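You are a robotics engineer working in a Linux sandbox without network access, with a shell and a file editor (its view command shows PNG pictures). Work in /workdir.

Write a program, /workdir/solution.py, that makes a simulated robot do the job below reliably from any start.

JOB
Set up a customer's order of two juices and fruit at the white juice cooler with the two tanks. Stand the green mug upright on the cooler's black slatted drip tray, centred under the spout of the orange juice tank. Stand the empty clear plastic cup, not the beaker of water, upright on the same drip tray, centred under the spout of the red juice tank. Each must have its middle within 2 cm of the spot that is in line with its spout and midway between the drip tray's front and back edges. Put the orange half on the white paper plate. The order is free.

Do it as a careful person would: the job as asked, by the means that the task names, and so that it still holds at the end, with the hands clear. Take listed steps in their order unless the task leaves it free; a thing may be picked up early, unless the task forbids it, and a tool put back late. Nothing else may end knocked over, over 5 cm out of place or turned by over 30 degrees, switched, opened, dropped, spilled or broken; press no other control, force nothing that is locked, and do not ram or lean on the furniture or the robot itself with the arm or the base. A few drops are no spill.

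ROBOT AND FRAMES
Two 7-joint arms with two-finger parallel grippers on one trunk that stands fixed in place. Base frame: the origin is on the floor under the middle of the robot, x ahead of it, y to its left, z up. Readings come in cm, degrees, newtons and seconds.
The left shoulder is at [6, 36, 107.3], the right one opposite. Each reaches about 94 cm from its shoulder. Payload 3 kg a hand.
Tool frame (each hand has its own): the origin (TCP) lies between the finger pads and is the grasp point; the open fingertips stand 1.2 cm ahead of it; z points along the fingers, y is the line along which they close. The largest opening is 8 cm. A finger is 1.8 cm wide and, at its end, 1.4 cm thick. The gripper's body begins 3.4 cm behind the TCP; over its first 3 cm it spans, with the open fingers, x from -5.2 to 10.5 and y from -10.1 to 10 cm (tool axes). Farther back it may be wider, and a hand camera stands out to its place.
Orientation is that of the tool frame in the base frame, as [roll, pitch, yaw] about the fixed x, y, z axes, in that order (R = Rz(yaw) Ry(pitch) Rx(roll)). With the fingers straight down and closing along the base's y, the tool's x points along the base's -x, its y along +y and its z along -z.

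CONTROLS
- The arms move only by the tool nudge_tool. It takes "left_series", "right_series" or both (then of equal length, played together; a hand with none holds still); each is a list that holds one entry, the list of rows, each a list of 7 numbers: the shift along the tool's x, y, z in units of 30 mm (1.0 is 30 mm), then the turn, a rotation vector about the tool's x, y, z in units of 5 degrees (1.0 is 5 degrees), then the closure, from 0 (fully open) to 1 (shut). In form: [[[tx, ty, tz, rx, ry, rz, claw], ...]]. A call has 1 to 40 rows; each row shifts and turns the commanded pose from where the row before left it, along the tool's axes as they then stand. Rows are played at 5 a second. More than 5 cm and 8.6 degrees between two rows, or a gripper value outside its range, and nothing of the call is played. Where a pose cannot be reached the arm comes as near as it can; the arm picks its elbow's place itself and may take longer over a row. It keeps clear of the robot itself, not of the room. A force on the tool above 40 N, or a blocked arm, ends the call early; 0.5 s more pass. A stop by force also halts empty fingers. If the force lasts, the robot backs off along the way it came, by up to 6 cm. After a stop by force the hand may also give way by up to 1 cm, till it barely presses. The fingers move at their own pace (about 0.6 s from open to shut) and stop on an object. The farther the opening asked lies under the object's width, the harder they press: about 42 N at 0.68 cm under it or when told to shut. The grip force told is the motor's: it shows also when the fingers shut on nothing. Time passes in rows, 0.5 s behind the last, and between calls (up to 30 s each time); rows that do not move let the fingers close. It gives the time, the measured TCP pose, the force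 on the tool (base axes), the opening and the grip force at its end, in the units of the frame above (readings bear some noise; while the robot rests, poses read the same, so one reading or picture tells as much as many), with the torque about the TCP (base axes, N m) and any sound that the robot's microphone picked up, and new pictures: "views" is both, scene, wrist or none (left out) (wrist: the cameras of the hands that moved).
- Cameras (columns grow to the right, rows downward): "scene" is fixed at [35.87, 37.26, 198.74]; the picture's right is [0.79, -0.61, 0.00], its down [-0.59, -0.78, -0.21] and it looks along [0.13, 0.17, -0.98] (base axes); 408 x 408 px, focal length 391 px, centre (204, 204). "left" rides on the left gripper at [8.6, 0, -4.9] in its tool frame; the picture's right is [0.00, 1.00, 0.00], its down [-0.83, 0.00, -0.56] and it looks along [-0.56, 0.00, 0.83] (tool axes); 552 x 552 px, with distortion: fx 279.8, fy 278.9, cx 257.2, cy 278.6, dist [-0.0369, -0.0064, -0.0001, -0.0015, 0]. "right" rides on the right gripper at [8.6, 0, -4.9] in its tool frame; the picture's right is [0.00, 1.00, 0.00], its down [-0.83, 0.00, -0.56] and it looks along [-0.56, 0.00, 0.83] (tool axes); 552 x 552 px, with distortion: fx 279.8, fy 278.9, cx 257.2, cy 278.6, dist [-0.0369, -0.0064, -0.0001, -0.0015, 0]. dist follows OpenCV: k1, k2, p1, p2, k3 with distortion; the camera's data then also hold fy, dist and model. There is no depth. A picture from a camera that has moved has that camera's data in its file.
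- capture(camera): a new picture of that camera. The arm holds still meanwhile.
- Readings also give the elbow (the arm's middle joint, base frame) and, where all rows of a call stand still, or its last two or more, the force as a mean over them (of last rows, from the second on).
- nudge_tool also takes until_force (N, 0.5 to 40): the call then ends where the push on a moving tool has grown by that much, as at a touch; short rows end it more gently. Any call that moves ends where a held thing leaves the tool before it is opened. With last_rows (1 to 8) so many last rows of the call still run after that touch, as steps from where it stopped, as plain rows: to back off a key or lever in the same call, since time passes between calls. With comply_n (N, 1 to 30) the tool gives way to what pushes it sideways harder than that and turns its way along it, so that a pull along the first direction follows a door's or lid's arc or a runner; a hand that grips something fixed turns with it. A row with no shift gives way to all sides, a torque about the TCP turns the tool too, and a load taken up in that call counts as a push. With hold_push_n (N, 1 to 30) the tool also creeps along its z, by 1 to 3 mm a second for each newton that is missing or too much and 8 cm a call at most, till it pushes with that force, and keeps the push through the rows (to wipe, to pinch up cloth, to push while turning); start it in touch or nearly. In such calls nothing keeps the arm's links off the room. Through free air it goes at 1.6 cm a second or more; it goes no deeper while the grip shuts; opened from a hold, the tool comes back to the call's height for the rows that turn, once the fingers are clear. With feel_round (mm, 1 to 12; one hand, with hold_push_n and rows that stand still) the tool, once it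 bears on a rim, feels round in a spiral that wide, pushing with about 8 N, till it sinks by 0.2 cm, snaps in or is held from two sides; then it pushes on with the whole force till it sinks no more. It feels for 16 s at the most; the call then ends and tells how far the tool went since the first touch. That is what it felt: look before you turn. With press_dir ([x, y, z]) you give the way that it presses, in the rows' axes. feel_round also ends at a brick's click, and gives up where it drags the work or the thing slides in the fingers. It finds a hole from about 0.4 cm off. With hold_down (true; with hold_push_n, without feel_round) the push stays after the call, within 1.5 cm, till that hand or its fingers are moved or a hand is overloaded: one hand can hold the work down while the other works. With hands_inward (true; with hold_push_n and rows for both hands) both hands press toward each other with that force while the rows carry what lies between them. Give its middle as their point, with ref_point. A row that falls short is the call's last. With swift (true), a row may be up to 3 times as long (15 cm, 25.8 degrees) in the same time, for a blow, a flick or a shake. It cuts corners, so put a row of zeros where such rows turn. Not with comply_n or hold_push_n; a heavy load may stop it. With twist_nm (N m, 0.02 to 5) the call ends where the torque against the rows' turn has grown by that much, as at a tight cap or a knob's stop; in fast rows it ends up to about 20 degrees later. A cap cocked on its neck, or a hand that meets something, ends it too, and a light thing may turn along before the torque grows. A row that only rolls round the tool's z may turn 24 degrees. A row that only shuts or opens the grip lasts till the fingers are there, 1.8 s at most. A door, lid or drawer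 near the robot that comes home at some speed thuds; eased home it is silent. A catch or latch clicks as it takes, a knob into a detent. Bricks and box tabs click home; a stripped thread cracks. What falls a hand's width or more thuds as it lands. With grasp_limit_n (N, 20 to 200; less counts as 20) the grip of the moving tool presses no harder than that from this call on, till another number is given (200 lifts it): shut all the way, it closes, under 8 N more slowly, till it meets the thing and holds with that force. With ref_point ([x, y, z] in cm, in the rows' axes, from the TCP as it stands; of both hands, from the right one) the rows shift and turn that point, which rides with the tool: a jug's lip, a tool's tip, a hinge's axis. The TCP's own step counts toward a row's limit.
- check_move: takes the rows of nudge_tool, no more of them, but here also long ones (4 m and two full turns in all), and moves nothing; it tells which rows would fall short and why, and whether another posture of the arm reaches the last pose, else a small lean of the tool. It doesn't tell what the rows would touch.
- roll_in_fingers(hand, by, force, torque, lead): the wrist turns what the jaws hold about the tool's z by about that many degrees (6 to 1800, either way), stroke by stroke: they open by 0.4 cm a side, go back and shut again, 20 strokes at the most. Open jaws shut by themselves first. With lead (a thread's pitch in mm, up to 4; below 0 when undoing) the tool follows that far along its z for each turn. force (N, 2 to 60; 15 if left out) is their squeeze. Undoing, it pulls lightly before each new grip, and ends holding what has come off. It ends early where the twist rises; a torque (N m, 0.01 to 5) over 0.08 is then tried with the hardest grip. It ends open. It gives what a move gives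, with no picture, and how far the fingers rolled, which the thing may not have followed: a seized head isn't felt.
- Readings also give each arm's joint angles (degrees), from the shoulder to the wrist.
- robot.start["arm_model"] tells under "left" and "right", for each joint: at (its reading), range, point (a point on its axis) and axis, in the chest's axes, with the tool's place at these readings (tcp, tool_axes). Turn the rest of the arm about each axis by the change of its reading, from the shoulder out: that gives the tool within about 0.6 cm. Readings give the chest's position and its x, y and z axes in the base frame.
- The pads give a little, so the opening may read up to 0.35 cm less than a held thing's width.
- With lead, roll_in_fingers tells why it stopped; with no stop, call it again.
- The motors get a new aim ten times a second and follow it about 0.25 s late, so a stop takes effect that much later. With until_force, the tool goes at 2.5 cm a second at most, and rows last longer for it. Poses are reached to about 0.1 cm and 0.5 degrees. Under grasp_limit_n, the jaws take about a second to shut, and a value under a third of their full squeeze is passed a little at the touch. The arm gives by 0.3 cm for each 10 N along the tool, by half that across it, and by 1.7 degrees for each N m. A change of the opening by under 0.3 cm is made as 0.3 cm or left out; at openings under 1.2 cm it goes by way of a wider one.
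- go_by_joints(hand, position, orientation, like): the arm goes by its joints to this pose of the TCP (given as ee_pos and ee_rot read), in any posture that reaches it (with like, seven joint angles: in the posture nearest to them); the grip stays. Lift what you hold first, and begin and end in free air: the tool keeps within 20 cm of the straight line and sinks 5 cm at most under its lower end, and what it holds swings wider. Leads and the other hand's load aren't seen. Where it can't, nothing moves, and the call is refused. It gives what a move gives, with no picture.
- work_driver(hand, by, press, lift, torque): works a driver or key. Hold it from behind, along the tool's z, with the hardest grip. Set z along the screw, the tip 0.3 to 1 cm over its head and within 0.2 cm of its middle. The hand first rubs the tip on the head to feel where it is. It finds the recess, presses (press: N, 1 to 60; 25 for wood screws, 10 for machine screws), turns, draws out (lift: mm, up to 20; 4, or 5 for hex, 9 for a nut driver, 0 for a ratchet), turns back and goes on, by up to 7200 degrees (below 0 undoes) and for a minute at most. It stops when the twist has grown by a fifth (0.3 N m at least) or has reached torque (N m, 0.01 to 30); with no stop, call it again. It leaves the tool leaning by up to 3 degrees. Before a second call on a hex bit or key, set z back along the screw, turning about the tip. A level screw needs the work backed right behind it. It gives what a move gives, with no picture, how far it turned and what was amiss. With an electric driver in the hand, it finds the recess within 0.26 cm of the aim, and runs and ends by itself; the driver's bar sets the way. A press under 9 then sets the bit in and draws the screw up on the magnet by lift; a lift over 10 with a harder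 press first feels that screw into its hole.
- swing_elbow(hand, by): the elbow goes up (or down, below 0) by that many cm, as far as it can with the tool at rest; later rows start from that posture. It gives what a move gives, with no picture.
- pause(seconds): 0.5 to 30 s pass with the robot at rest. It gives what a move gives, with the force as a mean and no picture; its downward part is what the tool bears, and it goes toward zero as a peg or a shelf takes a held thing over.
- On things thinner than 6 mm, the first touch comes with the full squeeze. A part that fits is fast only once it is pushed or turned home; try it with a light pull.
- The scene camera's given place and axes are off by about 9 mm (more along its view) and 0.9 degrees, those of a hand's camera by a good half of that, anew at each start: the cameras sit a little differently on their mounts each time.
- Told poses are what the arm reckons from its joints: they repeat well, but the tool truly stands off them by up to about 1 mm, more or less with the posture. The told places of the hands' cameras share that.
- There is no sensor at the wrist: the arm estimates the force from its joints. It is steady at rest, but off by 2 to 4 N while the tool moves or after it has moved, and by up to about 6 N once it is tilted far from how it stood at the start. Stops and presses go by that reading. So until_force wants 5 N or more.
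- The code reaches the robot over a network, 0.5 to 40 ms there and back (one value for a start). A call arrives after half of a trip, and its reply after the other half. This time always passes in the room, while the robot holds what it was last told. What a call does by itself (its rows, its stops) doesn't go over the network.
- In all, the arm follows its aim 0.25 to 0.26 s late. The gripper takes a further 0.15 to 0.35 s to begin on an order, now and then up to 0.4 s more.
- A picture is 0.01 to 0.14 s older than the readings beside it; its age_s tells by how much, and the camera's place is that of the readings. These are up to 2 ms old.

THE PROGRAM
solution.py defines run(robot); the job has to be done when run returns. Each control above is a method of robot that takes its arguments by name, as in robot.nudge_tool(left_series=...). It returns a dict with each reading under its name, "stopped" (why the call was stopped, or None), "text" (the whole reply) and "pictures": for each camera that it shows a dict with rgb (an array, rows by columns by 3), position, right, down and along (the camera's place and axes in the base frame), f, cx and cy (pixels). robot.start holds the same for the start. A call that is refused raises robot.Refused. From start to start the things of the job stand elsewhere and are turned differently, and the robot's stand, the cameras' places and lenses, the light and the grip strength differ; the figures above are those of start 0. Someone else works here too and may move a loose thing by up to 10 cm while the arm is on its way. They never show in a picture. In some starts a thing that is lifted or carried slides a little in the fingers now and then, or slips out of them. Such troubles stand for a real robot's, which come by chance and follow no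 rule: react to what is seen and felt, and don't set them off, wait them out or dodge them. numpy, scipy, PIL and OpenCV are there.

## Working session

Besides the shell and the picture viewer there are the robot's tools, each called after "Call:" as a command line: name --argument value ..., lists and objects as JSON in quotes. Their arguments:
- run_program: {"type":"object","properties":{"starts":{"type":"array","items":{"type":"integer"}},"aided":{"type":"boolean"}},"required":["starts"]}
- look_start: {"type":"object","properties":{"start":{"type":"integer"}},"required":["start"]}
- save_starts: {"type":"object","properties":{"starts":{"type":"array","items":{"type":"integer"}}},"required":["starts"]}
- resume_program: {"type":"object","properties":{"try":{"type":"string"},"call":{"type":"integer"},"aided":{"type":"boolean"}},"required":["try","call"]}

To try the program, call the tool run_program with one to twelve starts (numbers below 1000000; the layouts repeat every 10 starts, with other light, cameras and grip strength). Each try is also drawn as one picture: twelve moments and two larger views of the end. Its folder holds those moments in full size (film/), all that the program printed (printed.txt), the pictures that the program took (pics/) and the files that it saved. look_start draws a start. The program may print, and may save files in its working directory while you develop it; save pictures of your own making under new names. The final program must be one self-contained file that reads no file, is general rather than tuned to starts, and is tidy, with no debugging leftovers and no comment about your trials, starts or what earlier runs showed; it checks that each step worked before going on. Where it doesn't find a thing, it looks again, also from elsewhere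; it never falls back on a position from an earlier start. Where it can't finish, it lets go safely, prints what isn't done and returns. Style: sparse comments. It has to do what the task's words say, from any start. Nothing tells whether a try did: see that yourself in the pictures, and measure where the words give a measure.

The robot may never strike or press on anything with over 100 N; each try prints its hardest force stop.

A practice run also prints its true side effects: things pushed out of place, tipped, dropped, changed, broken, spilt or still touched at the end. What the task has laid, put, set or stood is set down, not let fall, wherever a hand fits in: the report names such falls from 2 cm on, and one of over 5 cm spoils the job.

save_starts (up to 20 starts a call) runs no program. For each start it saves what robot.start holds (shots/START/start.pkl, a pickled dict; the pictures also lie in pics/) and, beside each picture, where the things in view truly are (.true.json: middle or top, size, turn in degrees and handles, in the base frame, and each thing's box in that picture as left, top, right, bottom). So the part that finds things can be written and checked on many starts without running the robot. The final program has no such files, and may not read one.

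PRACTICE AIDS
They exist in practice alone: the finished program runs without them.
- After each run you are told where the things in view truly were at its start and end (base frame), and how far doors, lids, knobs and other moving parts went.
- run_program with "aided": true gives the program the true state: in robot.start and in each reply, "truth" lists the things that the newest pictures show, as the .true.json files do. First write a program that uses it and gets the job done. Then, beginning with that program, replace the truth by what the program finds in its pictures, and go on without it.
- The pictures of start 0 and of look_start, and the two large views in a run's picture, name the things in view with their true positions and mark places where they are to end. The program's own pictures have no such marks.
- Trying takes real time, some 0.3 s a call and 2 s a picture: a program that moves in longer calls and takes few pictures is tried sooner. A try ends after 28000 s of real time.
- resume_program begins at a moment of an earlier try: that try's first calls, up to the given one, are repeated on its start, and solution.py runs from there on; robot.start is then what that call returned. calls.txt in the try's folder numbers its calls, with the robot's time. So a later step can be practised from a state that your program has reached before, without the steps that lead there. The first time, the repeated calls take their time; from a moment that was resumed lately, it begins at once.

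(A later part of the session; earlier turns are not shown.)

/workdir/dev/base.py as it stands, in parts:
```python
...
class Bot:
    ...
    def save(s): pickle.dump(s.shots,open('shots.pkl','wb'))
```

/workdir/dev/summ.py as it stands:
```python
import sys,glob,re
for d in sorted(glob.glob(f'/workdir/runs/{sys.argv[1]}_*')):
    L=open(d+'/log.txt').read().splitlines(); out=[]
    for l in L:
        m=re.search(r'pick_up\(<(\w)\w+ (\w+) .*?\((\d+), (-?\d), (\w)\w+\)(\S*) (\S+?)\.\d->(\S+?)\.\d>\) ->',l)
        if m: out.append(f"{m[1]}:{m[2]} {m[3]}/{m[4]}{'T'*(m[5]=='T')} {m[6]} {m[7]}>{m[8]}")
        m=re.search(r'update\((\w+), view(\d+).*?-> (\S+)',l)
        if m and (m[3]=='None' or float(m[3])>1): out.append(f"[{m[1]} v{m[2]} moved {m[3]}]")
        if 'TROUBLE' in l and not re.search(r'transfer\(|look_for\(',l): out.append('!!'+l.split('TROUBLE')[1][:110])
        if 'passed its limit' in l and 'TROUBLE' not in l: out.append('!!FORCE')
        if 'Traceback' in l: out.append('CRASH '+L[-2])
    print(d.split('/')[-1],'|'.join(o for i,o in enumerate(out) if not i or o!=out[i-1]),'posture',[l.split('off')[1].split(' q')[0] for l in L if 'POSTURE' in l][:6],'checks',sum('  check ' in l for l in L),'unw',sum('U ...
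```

Call:
run_program --starts '[110,111,112,113,114,115,116,117,118,119]'

```text
start 110: the program ran to its end; ended at 171 s after 87 calls; force stops 0; side effects: none; picture: runs/018_start110/film.png
truly, at the start (base frame, cm): mug middle [53.8, 70.5, 84.7], turned -45.0 degrees; left juice cooler drip tray top [62.6, 45.6, 84.2], turned -45.0 degrees; clear drink cup middle [52.2, 55.2, 84.8], turned 37.0 degrees; right juice cooler drip tray top [76.7, 31.5, 84.2], turned -45.0 degrees; orange half middle [40.9, 103.0, 81.7], turned -91.0 degrees; paper plate middle [25.7, 87.3, 80.9], turned -85.0 degrees; left juice cooler paddle middle [65.4, 48.5, 103.6], turned to -0.0 degrees (shut 0.0, open 22.0); teaspoon middle [65.8, 77.1, 80.7], turned -135.0 degrees; right juice cooler paddle middle [79.6, 34.3, 103.6], turned to -0.0 degrees (shut 0.0, open 22.0)
truly, at the end (base frame, cm): mug middle [62.7, 45.3, 88.9], turned -28.0 degrees; left juice cooler drip tray top [62.6, 45.6, 84.2], turned -45.0 degrees; clear drink cup middle [76.4, 31.6, 89.0], turned 49.0 degrees; right juice cooler drip tray top [76.7, 31.5, 84.2], turned -45.0 degrees; left juice cooler paddle middle [65.4, 48.5, 103.6], turned to -0.0 degrees (shut 0.0, open 22.0)
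truly, parts that move: left juice cooler paddle turns from 0 (shut) to 22 (open) degrees: -0 at the start, -0 to -0 on the way, -0 at the end; right juice cooler paddle turns from 0 (shut) to 22 (open) degrees: -0 at the start, -0 to -0 on the way, -0 at the end; kettle lid turns from 0 (shut) to 82 (open) degrees: -0 at the start, -0 to -0 on the way, -0 at the end; kettle switch turns from 0 (shut) to 14 (open) degrees: 0 at the start, 0 to 0 on the way, 0 at the end; bun steamer power switch turns from -24 (shut) to 24 (open) degrees: -24 at the start, -24 to -24 on the way, -24 at the end; bun steamer door turns from 0 (shut) to 110 (open) degrees: 0 at the start, 0 to 0 on the way, 0 at the end
Done: the cup is under the red juice's spout.
Done: the mug is under the orange juice's spout.
Done: the orange is on the plate.

start 111: the program ran to its end; ended at 209 s after 103 calls; force stops 0; side effects: none; picture: runs/018_start111/film.png
truly, at the start (base frame, cm): mug middle [57.0, 23.4, 84.7], turned -90.0 degrees; left juice cooler drip tray top [61.5, -22.0, 84.2], turned -90.0 degrees; clear drink cup middle [59.1, -0.7, 84.8], turned -81.0 degrees; right juice cooler drip tray top [61.5, -42.0, 84.2], turned -90.0 degrees; orange half middle [91.9, 34.5, 81.7], turned -134.0 degrees; paper plate middle [79.9, 15.7, 80.9], turned -12.0 degrees; left juice cooler paddle middle [65.6, -22.0, 103.6], turned to -0.0 degrees (shut 0.0, open 22.0); right juice cooler paddle middle [65.6, -42.0, 103.6], turned to -0.0 degrees (shut 0.0, open 22.0); teaspoon middle [86.0, -2.0, 80.7], turned -180.0 degrees
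truly, at the end (base frame, cm): mug middle [61.6, -22.5, 88.9], turned -90.0 degrees; left juice cooler drip tray top [61.5, -22.0, 84.2], turned -90.0 degrees; clear drink cup middle [61.5, -41.9, 89.0], turned -111.0 degrees; right juice cooler drip tray top [61.5, -42.0, 84.2], turned -90.0 degrees; orange half middle [79.6, 15.9, 82.1], turned -149.0 degrees; paper plate middle [79.9, 15.7, 80.9], turned -12.0 degrees; right juice cooler paddle middle [65.6, -42.0, 103.6], turned to -0.0 degrees (shut 0.0, open 22.0)
truly, parts that move: left juice cooler paddle turns from 0 (shut) to 22 (open) degrees: -0 at the start, -0 to -0 on the way, -0 at the end; right juice cooler paddle turns from 0 (shut) to 22 (open) degrees: -0 at the start, -0 to -0 on the way, -0 at the end; kettle switch turns from 0 (shut) to 14 (open) degrees: 0 at the start, 0 to 0 on the way, 0 at the end; kettle lid turns from 0 (shut) to 82 (open) degrees: -0 at the start, -0 to -0 on the way, -0 at the end; bun steamer power switch turns from -24 (shut) to 24 (open) degrees: -24 at the start, -24 to -24 on the way, -24 at the end; bun steamer door turns from 0 (shut) to 110 (open) degrees: 0 at the start, 0 to 0 on the way, 0 at the end
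Done: the cup is under the red juice's spout.
Done: the mug is under the orange juice's spout.
Done: the orange is on the plate.

start 112: the program ran to its end; ended at 171 s after 95 calls; force stops 0; side effects: none; picture: runs/018_start112/film.png
truly, at the start (base frame, cm): mug middle [49.1, 71.9, 84.7], turned -45.0 degrees; left juice cooler drip tray top [62.6, 45.6, 84.2], turned -45.0 degrees; clear drink cup middle [49.5, 52.2, 84.8], turned 43.0 degrees; right juice cooler drip tray top [76.7, 31.5, 84.2], turned -45.0 degrees; orange half middle [42.3, 103.5, 81.7], turned 167.0 degrees; paper plate middle [18.5, 94.9, 80.9], turned 88.0 degrees; left juice cooler paddle middle [65.4, 48.5, 103.6], turned to -0.0 degrees (shut 0.0, open 22.0)
truly, at the end (base frame, cm): mug middle [63.3, 45.5, 88.9], turned -29.0 degrees; left juice cooler drip tray top [62.6, 45.6, 84.2], turned -45.0 degrees; clear drink cup middle [76.9, 31.5, 89.0], turned 42.0 degrees; right juice cooler drip tray top [76.7, 31.5, 84.2], turned -45.0 degrees; left juice cooler paddle middle [65.4, 48.5, 103.6], turned to -0.0 degrees (shut 0.0, open 22.0)
truly, parts that move: left juice cooler paddle turns from 0 (shut) to 22 (open) degrees: -0 at the start, -0 to -0 on the way, -0 at the end; right juice cooler paddle turns from 0 (shut) to 22 (open) degrees: -0 at the start, -0 to -0 on the way, -0 at the end; kettle lid turns from 0 (shut) to 82 (open) degrees: -0 at the start, -0 to -0 on the way, -0 at the end; kettle switch turns from 0 (shut) to 14 (open) degrees: 0 at the start, 0 to 0 on the way, 0 at the end; bun steamer power switch turns from -24 (shut) to 24 (open) degrees: -24 at the start, -24 to -24 on the way, -24 at the end; bun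 steamer door turns from 0 (shut) to 110 (open) degrees: 0 at the start, 0 to 0 on the way, 0 at the end; fourth cardboard box front flap turns from -90 (shut) to 60 (open) degrees: 6 at the start, 6 to 6 on the way, 6 at the end; fourth cardboard box right flap turns from -90 (shut) to 60 (open) degrees: 5 at the start, 5 to 5 on the way, 5 at the end
Done: the cup is under the red juice's spout.
Done: the mug is under the orange juice's spout.
Done: the orange is on the plate.

start 113: the program ran to its end; ended at 207 s after 101 calls; force stops 0; side effects: none; picture: runs/018_start113/film.png
truly, at the start (base frame, cm): mug middle [83.6, 3.3, 84.7], turned -90.0 degrees; left juice cooler drip tray top [71.5, -17.0, 84.2], turned -90.0 degrees; clear drink cup middle [68.0, 12.1, 84.8], turned 11.0 degrees; right juice cooler drip tray top [71.5, -37.0, 84.2], turned -90.0 degrees; orange half middle [90.2, 16.2, 81.7], turned -12.0 degrees; paper plate middle [75.4, 43.8, 80.9], turned 73.0 degrees; left juice cooler paddle middle [75.6, -17.0, 103.6], turned to -0.0 degrees (shut 0.0, open 22.0); right juice cooler paddle middle [75.6, -37.0, 103.6], turned to -0.0 degrees (shut 0.0, open 22.0)
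truly, at the end (base frame, cm): mug middle [71.9, -17.6, 88.9], turned -77.0 degrees; left juice cooler drip tray top [71.5, -17.0, 84.2], turned -90.0 degrees; clear drink cup middle [71.6, -36.9, 89.0], turned 11.0 degrees; right juice cooler drip tray top [71.5, -37.0, 84.2], turned -90.0 degrees; orange half middle [75.4, 44.1, 82.1], turned -12.0 degrees; paper plate middle [75.4, 43.8, 80.9], turned 73.0 degrees
truly, parts that move: left juice cooler paddle turns from 0 (shut) to 22 (open) degrees: -0 at the start, -0 to -0 on the way, -0 at the end; right juice cooler paddle turns from 0 (shut) to 22 (open) degrees: -0 at the start, -0 to -0 on the way, -0 at the end; kettle switch turns from 0 (shut) to 14 (open) degrees: 0 at the start, 0 to 0 on the way, 0 at the end; kettle lid turns from 0 (shut) to 82 (open) degrees: -0 at the start, -0 to -0 on the way, -0 at the end; bun steamer power switch turns from -24 (shut) to 24 (open) degrees: -24 at the start, -24 to -24 on the way, -24 at the end; bun steamer door turns from 0 (shut) to 110 (open) degrees: 0 at the start, 0 to 0 on the way, 0 at the end
Done: the cup is under the red juice's spout.
Done: the mug is under the orange juice's spout.
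Done: the orange is on the plate.

start 114: the program ran to its end; ended at 267 s after 135 calls; force stops 0; side effects: none; picture: runs/018_start114/film.png
truly, at the start (base frame, cm): mug middle [67.5, -11.2, 84.7], turned -90.0 degrees; left juice cooler drip tray top [56.5, -27.0, 84.2], turned -90.0 degrees; clear drink cup middle [55.7, -10.6, 84.8], turned 88.0 degrees; right juice cooler drip tray top [56.5, -47.0, 84.2], turned -90.0 degrees; orange half middle [89.1, 18.7, 81.7], turned -17.0 degrees; paper plate middle [60.5, 14.3, 80.9], turned 173.0 degrees; left juice cooler paddle middle [60.6, -27.0, 103.6], turned to -0.0 degrees (shut 0.0, open 22.0); right juice cooler paddle middle [60.6, -47.0, 103.6], turned to -0.0 degrees (shut 0.0, open 22.0); kettle lid middle [97.1, 3.5, 101.5], turned to -0.0 degrees (shut 0.0, open 82.0)
truly, at the end (base frame, cm): mug middle [56.4, -27.7, 88.9], turned -73.0 degrees; left juice cooler drip tray top [56.5, -27.0, 84.2], turned -90.0 degrees; clear drink cup middle [56.3, -47.2, 89.0], turned 87.0 degrees; right juice cooler drip tray top [56.5, -47.0, 84.2], turned -90.0 degrees; orange half middle [60.2, 13.6, 82.1], turned -19.0 degrees; paper plate middle [60.5, 14.3, 80.9], turned 173.0 degrees; right juice cooler paddle middle [60.6, -47.0, 103.6], turned to -0.0 degrees (shut 0.0, open 22.0)
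truly, parts that move: left juice cooler paddle turns from 0 (shut) to 22 (open) degrees: -0 at the start, -0 to -0 on the way, -0 at the end; right juice cooler paddle turns from 0 (shut) to 22 (open) degrees: -0 at the start, -0 to -0 on the way, -0 at the end; kettle lid turns from 0 (shut) to 82 (open) degrees: -0 at the start, -0 to -0 on the way, -0 at the end; kettle switch turns from 0 (shut) to 14 (open) degrees: 0 at the start, 0 to 0 on the way, 0 at the end; bun steamer door turns from 0 (shut) to 110 (open) degrees: 0 at the start, 0 to 0 on the way, 0 at the end; bun steamer power switch turns from -24 (shut) to 24 (open) degrees: -24 at the start, -24 to -24 on the way, -24 at the end
Done: the cup is under the red juice's spout.
Done: the mug is under the orange juice's spout.
Done: the orange is on the plate.

start 115: the program ran to its end; ended at 215 s after 109 calls; force stops 0; side effects: none; picture: runs/018_start115/film.png
truly, at the start (base frame, cm): mug middle [59.8, 13.0, 84.7], turned -90.0 degrees; left juice cooler drip tray top [56.5, -17.0, 84.2], turned -90.0 degrees; clear drink cup middle [55.4, -2.0, 84.8], turned -103.0 degrees; right juice cooler drip tray top [56.5, -37.0, 84.2], turned -90.0 degrees; orange half middle [94.7, 28.6, 81.7], turned 113.0 degrees; paper plate middle [64.3, 47.7, 80.9], turned 129.0 degrees; left juice cooler paddle middle [60.5, -17.0, 103.6], turned to -0.0 degrees (shut 0.0, open 22.0); right juice cooler paddle middle [60.5, -37.0, 103.6], turned to -0.0 degrees (shut 0.0, open 22.0); pau bun middle [69.4, 66.8, 81.9]; kettle lid middle [97.1, 13.5, 101.5], turned to -0.0 degrees (shut 0.0, open 82.0); kettle switch middle [87.3, 8.3, 83.8], turned to 0.0 degrees (shut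 0.0, open 14.0); teaspoon middle [81.0, 3.0, 80.7], turned -180.0 degrees
truly, at the end (base frame, cm): mug middle [56.9, -17.4, 88.9], turned -73.0 degrees; left juice cooler drip tray top [56.5, -17.0, 84.2], turned -90.0 degrees; clear drink cup middle [56.6, -37.0, 89.0], turned -109.0 degrees; right juice cooler drip tray top [56.5, -37.0, 84.2], turned -90.0 degrees; orange half middle [63.9, 47.7, 82.1], turned 121.0 degrees; paper plate middle [64.3, 47.7, 80.9], turned 129.0 degrees; right juice cooler paddle middle [60.5, -37.0, 103.6], turned to -0.0 degrees (shut 0.0, open 22.0)
truly, parts that move: left juice cooler paddle turns from 0 (shut) to 22 (open) degrees: -0 at the start, -0 to -0 on the way, -0 at the end; right juice cooler paddle turns from 0 (shut) to 22 (open) degrees: -0 at the start, -0 to -0 on the way, -0 at the end; kettle lid turns from 0 (shut) to 82 (open) degrees: -0 at the start, -0 to -0 on the way, -0 at the end; kettle switch turns from 0 (shut) to 14 (open) degrees: 0 at the start, 0 to 0 on the way, 0 at the end; bun steamer power switch turns from -24 (shut) to 24 (open) degrees: -24 at the start, -24 to -24 on the way, -24 at the end; bun steamer door turns from 0 (shut) to 110 (open) degrees: 0 at the start, 0 to 0 on the way, 0 at the end
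Looking again: the cup is not where it was.
Done: the cup is under the red juice's spout.
Done: the mug is under the orange juice's spout.
Done: the orange is on the plate.

start 116: the program ran to its end; ended at 207 s after 113 calls; force stops 0; side effects: none; picture: runs/018_start116/film.png
truly, at the start (base frame, cm): mug middle [67.9, 17.1, 84.7], turned -90.0 degrees; left juice cooler drip tray top [56.5, -17.0, 84.2], turned -90.0 degrees; clear drink cup middle [64.8, 1.2, 84.8], turned -176.0 degrees; right juice cooler drip tray top [56.5, -37.0, 84.2], turned -90.0 degrees; orange half middle [83.4, 29.0, 81.7], turned -15.0 degrees; paper plate middle [60.9, 39.5, 80.9], turned 104.0 degrees; left juice cooler paddle middle [60.5, -17.0, 103.6], turned to -0.0 degrees (shut 0.0, open 22.0); right juice cooler paddle middle [60.5, -37.0, 103.6], turned to -0.0 degrees (shut 0.0, open 22.0); pau bun middle [69.4, 66.8, 81.9]; bun steamer power switch middle [79.9, 67.0, 83.1], turned to -24.0 degrees (shut -24.0, open 24.0); sponge middle [58.0, 75.0, 81.6]
truly, at the end (base frame, cm): mug middle [56.7, -17.7, 88.9], turned -78.0 degrees; left juice cooler drip tray top [56.5, -17.0, 84.2], turned -90.0 degrees; clear drink cup middle [56.6, -37.2, 89.0], turned -179.0 degrees; right juice cooler drip tray top [56.5, -37.0, 84.2], turned -90.0 degrees; orange half middle [60.8, 39.6, 82.1], turned -14.0 degrees; paper plate middle [60.9, 39.5, 80.9], turned 104.0 degrees; right juice cooler paddle middle [60.5, -37.0, 103.6], turned to -0.0 degrees (shut 0.0, open 22.0)
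truly, parts that move: left juice cooler paddle turns from 0 (shut) to 22 (open) degrees: -0 at the start, -0 to -0 on the way, -0 at the end; right juice cooler paddle turns from 0 (shut) to 22 (open) degrees: -0 at the start, -0 to -0 on the way, -0 at the end; bun steamer power switch turns from -24 (shut) to 24 (open) degrees: -24 at the start, -24 to -24 on the way, -24 at the end; kettle switch turns from 0 (shut) to 14 (open) degrees: 0 at the start, 0 to 0 on the way, 0 at the end; kettle lid turns from 0 (shut) to 82 (open) degrees: -0 at the start, -0 to -0 on the way, -0 at the end; bun steamer door turns from 0 (shut) to 110 (open) degrees: 0 at the start, 0 to 0 on the way, 0 at the end
Looking again: the cup is not where it was.
Done: the cup is under the red juice's spout.
Done: the mug is under the orange juice's spout.
Done: the orange is on the plate.

start 117: the program ran to its end; ended at 208 s after 119 calls; force stops 0; side effects: none; picture: runs/018_start117/film.png
truly, at the start (base frame, cm): mug middle [42.1, 6.4, 84.7], turned -90.0 degrees; left juice cooler drip tray top [46.5, -27.0, 84.2], turned -90.0 degrees; clear drink cup middle [45.8, -11.7, 84.8], turned 173.0 degrees; right juice cooler drip tray top [46.5, -47.0, 84.2], turned -90.0 degrees; orange half middle [73.3, 24.0, 81.7], turned 27.0 degrees; paper plate middle [57.7, 41.7, 80.9], turned 98.0 degrees; left juice cooler paddle middle [50.5, -27.0, 103.6], turned to -0.0 degrees (shut 0.0, open 22.0); right juice cooler paddle middle [50.5, -47.0, 103.6], turned to -0.0 degrees (shut 0.0, open 22.0); kettle lid middle [87.1, 3.5, 101.5], turned to -0.0 degrees (shut 0.0, open 82.0); pau bun middle [59.4, 56.8, 81.9]
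truly, at the end (base frame, cm): mug middle [46.1, -27.7, 88.9], turned -93.0 degrees; left juice cooler drip tray top [46.5, -27.0, 84.2], turned -90.0 degrees; clear drink cup middle [46.3, -47.0, 89.0], turned 159.0 degrees; right juice cooler drip tray top [46.5, -47.0, 84.2], turned -90.0 degrees; orange half middle [57.7, 42.2, 82.1], turned 27.0 degrees; paper plate middle [57.7, 41.7, 80.9], turned 98.0 degrees; right juice cooler paddle middle [50.5, -47.0, 103.6], turned to -0.0 degrees (shut 0.0, open 22.0); sponge middle [48.0, 65.0, 81.6]; bun steamer door middle [69.9, 69.2, 94.9], turned to 0.0 degrees (shut 0.0, open 110.0)
truly, parts that move: left juice cooler paddle turns from 0 (shut) to 22 (open) degrees: -0 at the start, -0 to -0 on the way, -0 at the end; right juice cooler paddle turns from 0 (shut) to 22 (open) degrees: -0 at the start, -0 to -0 on the way, -0 at the end; kettle lid turns from 0 (shut) to 82 (open) degrees: -0 at the start, -0 to -0 on the way, -0 at the end; bun steamer door turns from 0 (shut) to 110 (open) degrees: 0 at the start, 0 to 0 on the way, 0 at the end; bun steamer power switch turns from -24 (shut) to 24 (open) degrees: -24 at the start, -24 to -24 on the way, -24 at the end; kettle switch turns from 0 (shut) to 14 (open) degrees: 0 at the start, 0 to 0 on the way, 0 at the end
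Done: the cup is under the red juice's spout.
Done: the mug is under the orange juice's spout.
Done: the orange is on the plate.

start 118: the program ran to its end; ended at 237 s after 127 calls; force stops 0; side effects: none; picture: runs/018_start118/film.png
truly, at the start (base frame, cm): mug middle [83.7, 14.3, 84.7], turned -90.0 degrees; left juice cooler drip tray top [71.5, -12.0, 84.2], turned -90.0 degrees; clear drink cup middle [73.4, 14.9, 84.8], turned -84.0 degrees; right juice cooler drip tray top [71.5, -32.0, 84.2], turned -90.0 degrees; orange half middle [70.1, 31.4, 81.7], turned 32.0 degrees; paper plate middle [76.1, 51.9, 80.9], turned -48.0 degrees; left juice cooler paddle middle [75.6, -12.0, 103.6], turned to -0.0 degrees (shut 0.0, open 22.0)
truly, at the end (base frame, cm): mug middle [71.3, -12.4, 88.9], turned -73.0 degrees; left juice cooler drip tray top [71.5, -12.0, 84.2], turned -90.0 degrees; clear drink cup middle [71.5, -31.7, 89.0], turned -98.0 degrees; right juice cooler drip tray top [71.5, -32.0, 84.2], turned -90.0 degrees; orange half middle [76.0, 52.1, 82.1], turned 32.0 degrees; paper plate middle [76.1, 51.9, 80.9], turned -48.0 degrees
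truly, parts that move: left juice cooler paddle turns from 0 (shut) to 22 (open) degrees: -0 at the start, -0 to -0 on the way, -0 at the end; right juice cooler paddle turns from 0 (shut) to 22 (open) degrees: -0 at the start, -0 to -0 on the way, -0 at the end; kettle switch turns from 0 (shut) to 14 (open) degrees: 0 at the start, 0 to 0 on the way, 0 at the end; kettle lid turns from 0 (shut) to 82 (open) degrees: -0 at the start, -0 to -0 on the way, -0 at the end; bun steamer power switch turns from -24 (shut) to 24 (open) degrees: -24 at the start, -24 to -24 on the way, -24 at the end; bun steamer door turns from 0 (shut) to 110 (open) degrees: 0 at the start, 0 to 0 on the way, 0 at the end
Done: the cup is under the red juice's spout.
Done: the mug is under the orange juice's spout.
Done: the orange is on the plate.

start 119: the program ran to its end; ended at 198 s after 103 calls; force stops 0; side effects: none; picture: runs/018_start119/film.png
truly, at the start (base frame, cm): mug middle [68.8, 29.1, 84.7], turned -90.0 degrees; left juice cooler drip tray top [66.5, -12.0, 84.2], turned -90.0 degrees; clear drink cup middle [68.7, 3.1, 84.8], turned 11.0 degrees; right juice cooler drip tray top [66.5, -32.0, 84.2], turned -90.0 degrees; orange half middle [90.5, 45.5, 81.7], turned -124.0 degrees; paper plate middle [75.1, 48.6, 80.9], turned -88.0 degrees; left juice cooler paddle middle [70.5, -12.0, 103.6], turned to -0.0 degrees (shut 0.0, open 22.0)
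truly, at the end (base frame, cm): mug middle [66.9, -12.7, 88.9], turned -73.0 degrees; left juice cooler drip tray top [66.5, -12.0, 84.2], turned -90.0 degrees; clear drink cup middle [66.6, -32.0, 89.0], turned 6.0 degrees; right juice cooler drip tray top [66.5, -32.0, 84.2], turned -90.0 degrees; orange half middle [74.9, 48.6, 82.1], turned -154.0 degrees; paper plate middle [75.1, 48.6, 80.9], turned -88.0 degrees
truly, parts that move: left juice cooler paddle turns from 0 (shut) to 22 (open) degrees: -0 at the start, -0 to -0 on the way, -0 at the end; right juice cooler paddle turns from 0 (shut) to 22 (open) degrees: -0 at the start, -0 to -0 on the way, -0 at the end; kettle lid turns from 0 (shut) to 82 (open) degrees: -0 at the start, -0 to -0 on the way, -0 at the end; kettle switch turns from 0 (shut) to 14 (open) degrees: 0 at the start, 0 to 0 on the way, 0 at the end; bun steamer power switch turns from -24 (shut) to 24 (open) degrees: -24 at the start, -24 to -24 on the way, -24 at the end; bun steamer door turns from 0 (shut) to 110 (open) degrees: 0 at the start, 0 to 0 on the way, 0 at the end
Done: the cup is under the red juice's spout.
Done: the mug is under the orange juice's spout.
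Done: the orange is on the plate.
```

```bash
cd /workdir; python3 dev/summ.py 018 | cut -c1-420; for s in 115 116; do echo == $s; grep -v " rows -> " runs/018_start$s/log.txt | head -24 | cut -c1-260; done; cat > dev/lastpics.py <<'EOF'
import sys,glob
from PIL import Image, ImageDraw
out=sys.argv[1]; runs=sys.argv[2:]
W=330; sheet=Image.new('RGB',(W*min(len(runs),5),W*2*((len(runs)+4)//5)))
for i,r in enumerate(runs):
    d=glob.glob(f'/workdir/runs/{r}')[0]
    ps=sorted(p for p in glob.glob(d+'/pics/*.png'))[-2:]
    for j,p in enumerate(ps):
        im=Image.open(p).convert('RGB').rotate(180).resize((W,W)); ImageDraw.Draw(im).text((4,W-14),d.split('/')[-1]+' '+p.split('/')[-1],fill=(255,255,0))
        sheet.paste(im,(W*(i%5),W*(2*(i//5)+j)))
sheet.save(out)
EOF
python3 dev/lastpics.py /tmp/last.png 018_start110 018_start112
```

```text
018_start110 l:cup 30/1  0>15|l:mug 30/1  15>30|l:orange 0/0  15>0 posture [] checks 0 unw 2 swing 0 noroom 0 [171/465] END cup 0.15 mug 1.06 orange 0.46
018_start111 r:cup 30/1  45>15|r:mug 30/1  30>30|l:orange 25/0T  15>0 posture [] checks 0 unw 4 swing 0 noroom 0 [209/575] END cup 0.04 mug 1.07 orange 0.95
018_start112 l:cup 30/1  15>15|l:mug 30/1  15>30|l:orange 18/0  15>0 posture [] checks 10 unw 2 swing 0 noroom 0 [170/485] END cup 0.10 mug 0.99 orange 0.77
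018_start113 r:cup 30/1  15>15|l:mug 30/1  0>15|l:orange 25/0T  -7>-7 posture [' 24 gap 9.2'] checks 0 unw 5 swing 0 noroom 0 [207/539] END cup 0.11 mug 1.17 orange 0.62
018_start114 [cup v11 moved 5.96]|r:cup 38/-1  -30>-30|l:mug 30/-1  -60>-30|[mug v17 moved 1.55]|r:mug 30/1  30>30|l:orange 25/0T  -30>-30 posture [' 15 gap 18.7'] checks 0 unw 4 swing 0 noroom 0 [267/705] END cup 0.17 mug 1.21 orange 0.98
018_start115 [cup v10 moved None]|!! the cup is not where it was|[cup v11 moved 7.09]|r:cup 30/-1  0>-15|l:mug 30/1  15>30|l:orange 46/0T s0.7 -30>-22 posture [' 28 gap 12.3', ' 15 gap 22.8'] checks 0 unw 3 swing 0 noroom 0 [215/585] END cup 0.14 mug 0.99 orange 0.73
018_start116 [cup v10 moved None]|!! the cup is not where it was|[cup v11 moved 9.17]|r:cup 30/1  15>15|l:mug 30/1  15>30|l:orange 18/0  0>0 posture [' 19 gap 31.7'] checks 0 unw 3 swing 0 noroom 0 [207/579] END cup 0.15 mug 1.01 orange 0.67
018_start117 r:cup 38/-1  -15>-30|l:mug 30/1  15>15|l:orange 0/0  22>22 posture [' 86 gap 25.3', ' 113 gap 13.6', ' 16 gap 11.7'] checks 14 unw 8 swing 0 noroom 0 [208/572] END cup 0.13 mug 1.04 orange 0.96
018_start118 r:cup 30/-1  0>-15|l:mug 30/1  15>30|l:orange 0/0  0>0 posture [] checks 0 unw 4 swing 0 noroom 0 [237/590] END cup 0.22 mug 0.98 orange 0.67
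018_start119 [cup v10 moved 6.38]|r:cup 30/1  15>15|l:mug 30/1  15>30|l:orange 25/0T  30>0 posture [] checks 0 unw 2 swing 0 noroom 0 [198/538] END cup 0.17 mug 1.03 orange 0.81
== 115
[7/22]       UNWIND right [-5.5, -34.5, -35.7, 128.8, -19.7, 81.0, -12.6] -> [-46.7, -26.8, -3.5, 129.7, -1.6, 77.1, -29.4] 
[14/33]   look((2, 0, 96), 0, (30, 20, 40), 38) -> view3
[14/33] find_cooler() -> (view3, view3, view3) site [ 56.4 -26.9   0. ] -0.3 {'red': np.float64(-10.108383273959502), 'orange': np.float64(10.108383273959502)}
[18/43]   look((6, 34, 80.00), -15, (0, 15, 30), 45) -> view4
[20/49]   look((28, 50, 80.00), 20, (0, 15, 30), 45) -> view5
[23/57]   look((14, 68, 80.00), 0, (0, 15, 30), 45) -> view6
[25/64]   look((28, 62, 80.00), -30, (0, 15, 30), 45) -> view7
[25/80] survey((view7, view7, view7)) -> None plate [ 7.3 74.6 80. ] None; orange [38.1 55.4 80. ] None; mug [ 2.5 41.4 80. ] -85.0; cup [-1.5 25.  80. ] None glasses [44. 69.] [33. 82.] [ 1. 97.]
[44/117]     choose(cup) -> (<right cup [-1.5 25.  80. ] h None (30, 1, False) 15.0->15.0>, (P[-14.3  -6.8 108.5], P[-4.3 27.7 99. ]))
[52/135]     update(cup, view8) -> 0.22 now [-1.66 24.85 80.  ] h None miss 35.25
[57/156]     choose(cup) -> (<right cup [-1.7 24.9 80. ] h None (30, -1, False) -75.0->-15.0>, (P[-4.9 26.7 99. ], P[-5.4 25.9 99. ]))
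[63/170]     update(cup, view10) -> None now [-1.66 24.85 80.  ] h None miss 35.25
[63/170]   approach(cup) TROUBLE the cup is not where it was
[63/170] transfer(cup) TROUBLE the cup is not where it was
[67/185]   look([-1.7 24.9 83. ], 0, (10, 25, 0), 28) -> view11
[67/185]   update(cup, view11) -> 7.09 now [-1.78 31.94 80.  ] h None miss 42.29
[67/185] look_for(cup) -> None
[67/191]     choose(cup) -> (<right cup [-1.8 31.9 80. ] h None (30, -1, False) 0.0->-15.0>, (P[ -5.7  26.8 101. ], P[-3.8 28.6 99. ]))
[72/200]     update(cup, view12) -> 0.16 now [-1.74 32.1  80.  ] h None miss 42.45
[75/211]   approach(cup) -> <right cup [-1.7 32.1 80. ] h None (30, -1, False) 0.0->-15.0>
[81/228]   pick_up(<right cup [-1.7 32.1 80. ] h None (30, -1, False) 0.0->-15.0>) -> None
[100/284]   carry(<right cup [-1.7 32.1 80. ] h None (30, -1, False) 0.0->-15.0>, [30]) -> None
[103/296]   lower -> 0.10
[107/306]       POSTURE off 28 gap 12.3 q [ 37.  -6. -49. 153. -41.   2.  44.] pred [ 13.  -5. -21. 155. -19.  -0.  27.] True
== 116
[6/19]       UNWIND left [-21.7, -29.6, -23.5, 129.3, -11.6, 78.5, -20.1] -> [-47.1, -26.8, -3.2, 129.7, -1.4, 77.1, -29.7] 
[10/24]   look((2, 0, 96), 0, (30, 20, 40), 38) -> view3
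[10/26] find_cooler() -> (view3, view3, view3) site [ 56.5 -27.1   0. ] 0.1 {'red': np.float64(-10.098871482273912), 'orange': np.float64(10.098871482273912)}
[14/36]   look((6, 34, 80.00), -15, (0, 15, 30), 45) -> view4
[17/44]   look((28, 50, 80.00), 20, (0, 15, 30), 45) -> view5
[25/67]       UNWIND right [1.8, -37.8, -40.5, 128.4, -24.0, 83.0, -8.7] -> [-47.5, -26.7, -3.0, 129.6, -1.1, 77.1, -29.8] 
[30/76]   look((14, 68, 80.00), 0, (0, 15, 30), 45) -> view6
[32/82]   look((28, 62, 80.00), -30, (0, 15, 30), 45) -> view7
[32/106] survey((view7, view7, view7)) -> None plate [ 4.1 66.6 80. ] None; orange [26.9 55.8 80. ] None; mug [11.3 45.8 80. ] -90.0; cup [ 8.1 27.8 80. ] None glasses [44. 69.] [33. 82.] [ 1. 98.]
[49/144]     choose(cup) -> (<right cup [ 8.1 27.8 80. ] h None (38, -1, False) -60.0->-30.0>, (P[-24.6 -40.9 118. ], P[-23.3  -6.5 118. ], P[-22.   27.9 118. ], P[ 4.2 27.9 99. ]))
[56/158]       POSTURE off 19 gap 31.7 q [-38. -65.  71. 115.  22.  84.  83.] pred [-46. -84.  65. 114.  38.  94.  70.] True
[58/166]     update(cup, view8) -> 0.74 now [ 8.55 28.39 80.  ] h None miss 39.65
[63/186]     choose(cup) -> (<right cup [ 8.6 28.4 80. ] h None (30, -1, False) -75.0->-15.0>, (P[ 4.8 28.9 99. ], P[ 4.8 29.5 99. ]))
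[67/193]     update(cup, view10) -> None now [ 8.55 28.39 80.  ] h None miss 39.65
[67/193]   approach(cup) TROUBLE the cup is not where it was
[67/193] transfer(cup) TROUBLE the cup is not where it was
[71/203]   look([ 8.6 28.4 83. ], 0, (10, 25, 0), 28) -> view11
[71/203]   update(cup, view11) -> 9.17 now [ 3.69 36.16 80.  ] h None miss 46.60
[71/203] look_for(cup) -> None
[71/208]     choose(cup) -> (<right cup [ 3.7 36.2 80. ] h None (30, 1, False) 15.0->15.0>, (P[ -0.7  33.6 100. ], P[ 0.9 38.8 99. ]))
[75/215]     update(cup, view12) -> 0.29 now [ 3.43 36.02 80.  ] h None miss 46.44
[78/224]   approach(cup) -> <right cup [ 3.4 36.  80. ] h None (30, 1, False) 15.0->15.0>
[83/239]   pick_up(<right cup [ 3.4 36.  80. ] h None (30, 1, False) 15.0->15.0>) -> None
[104/306]   carry(<right cup [ 3.4 36.  80. ] h None (30, 1, False) 15.0->15.0>, [33]) -> None
```

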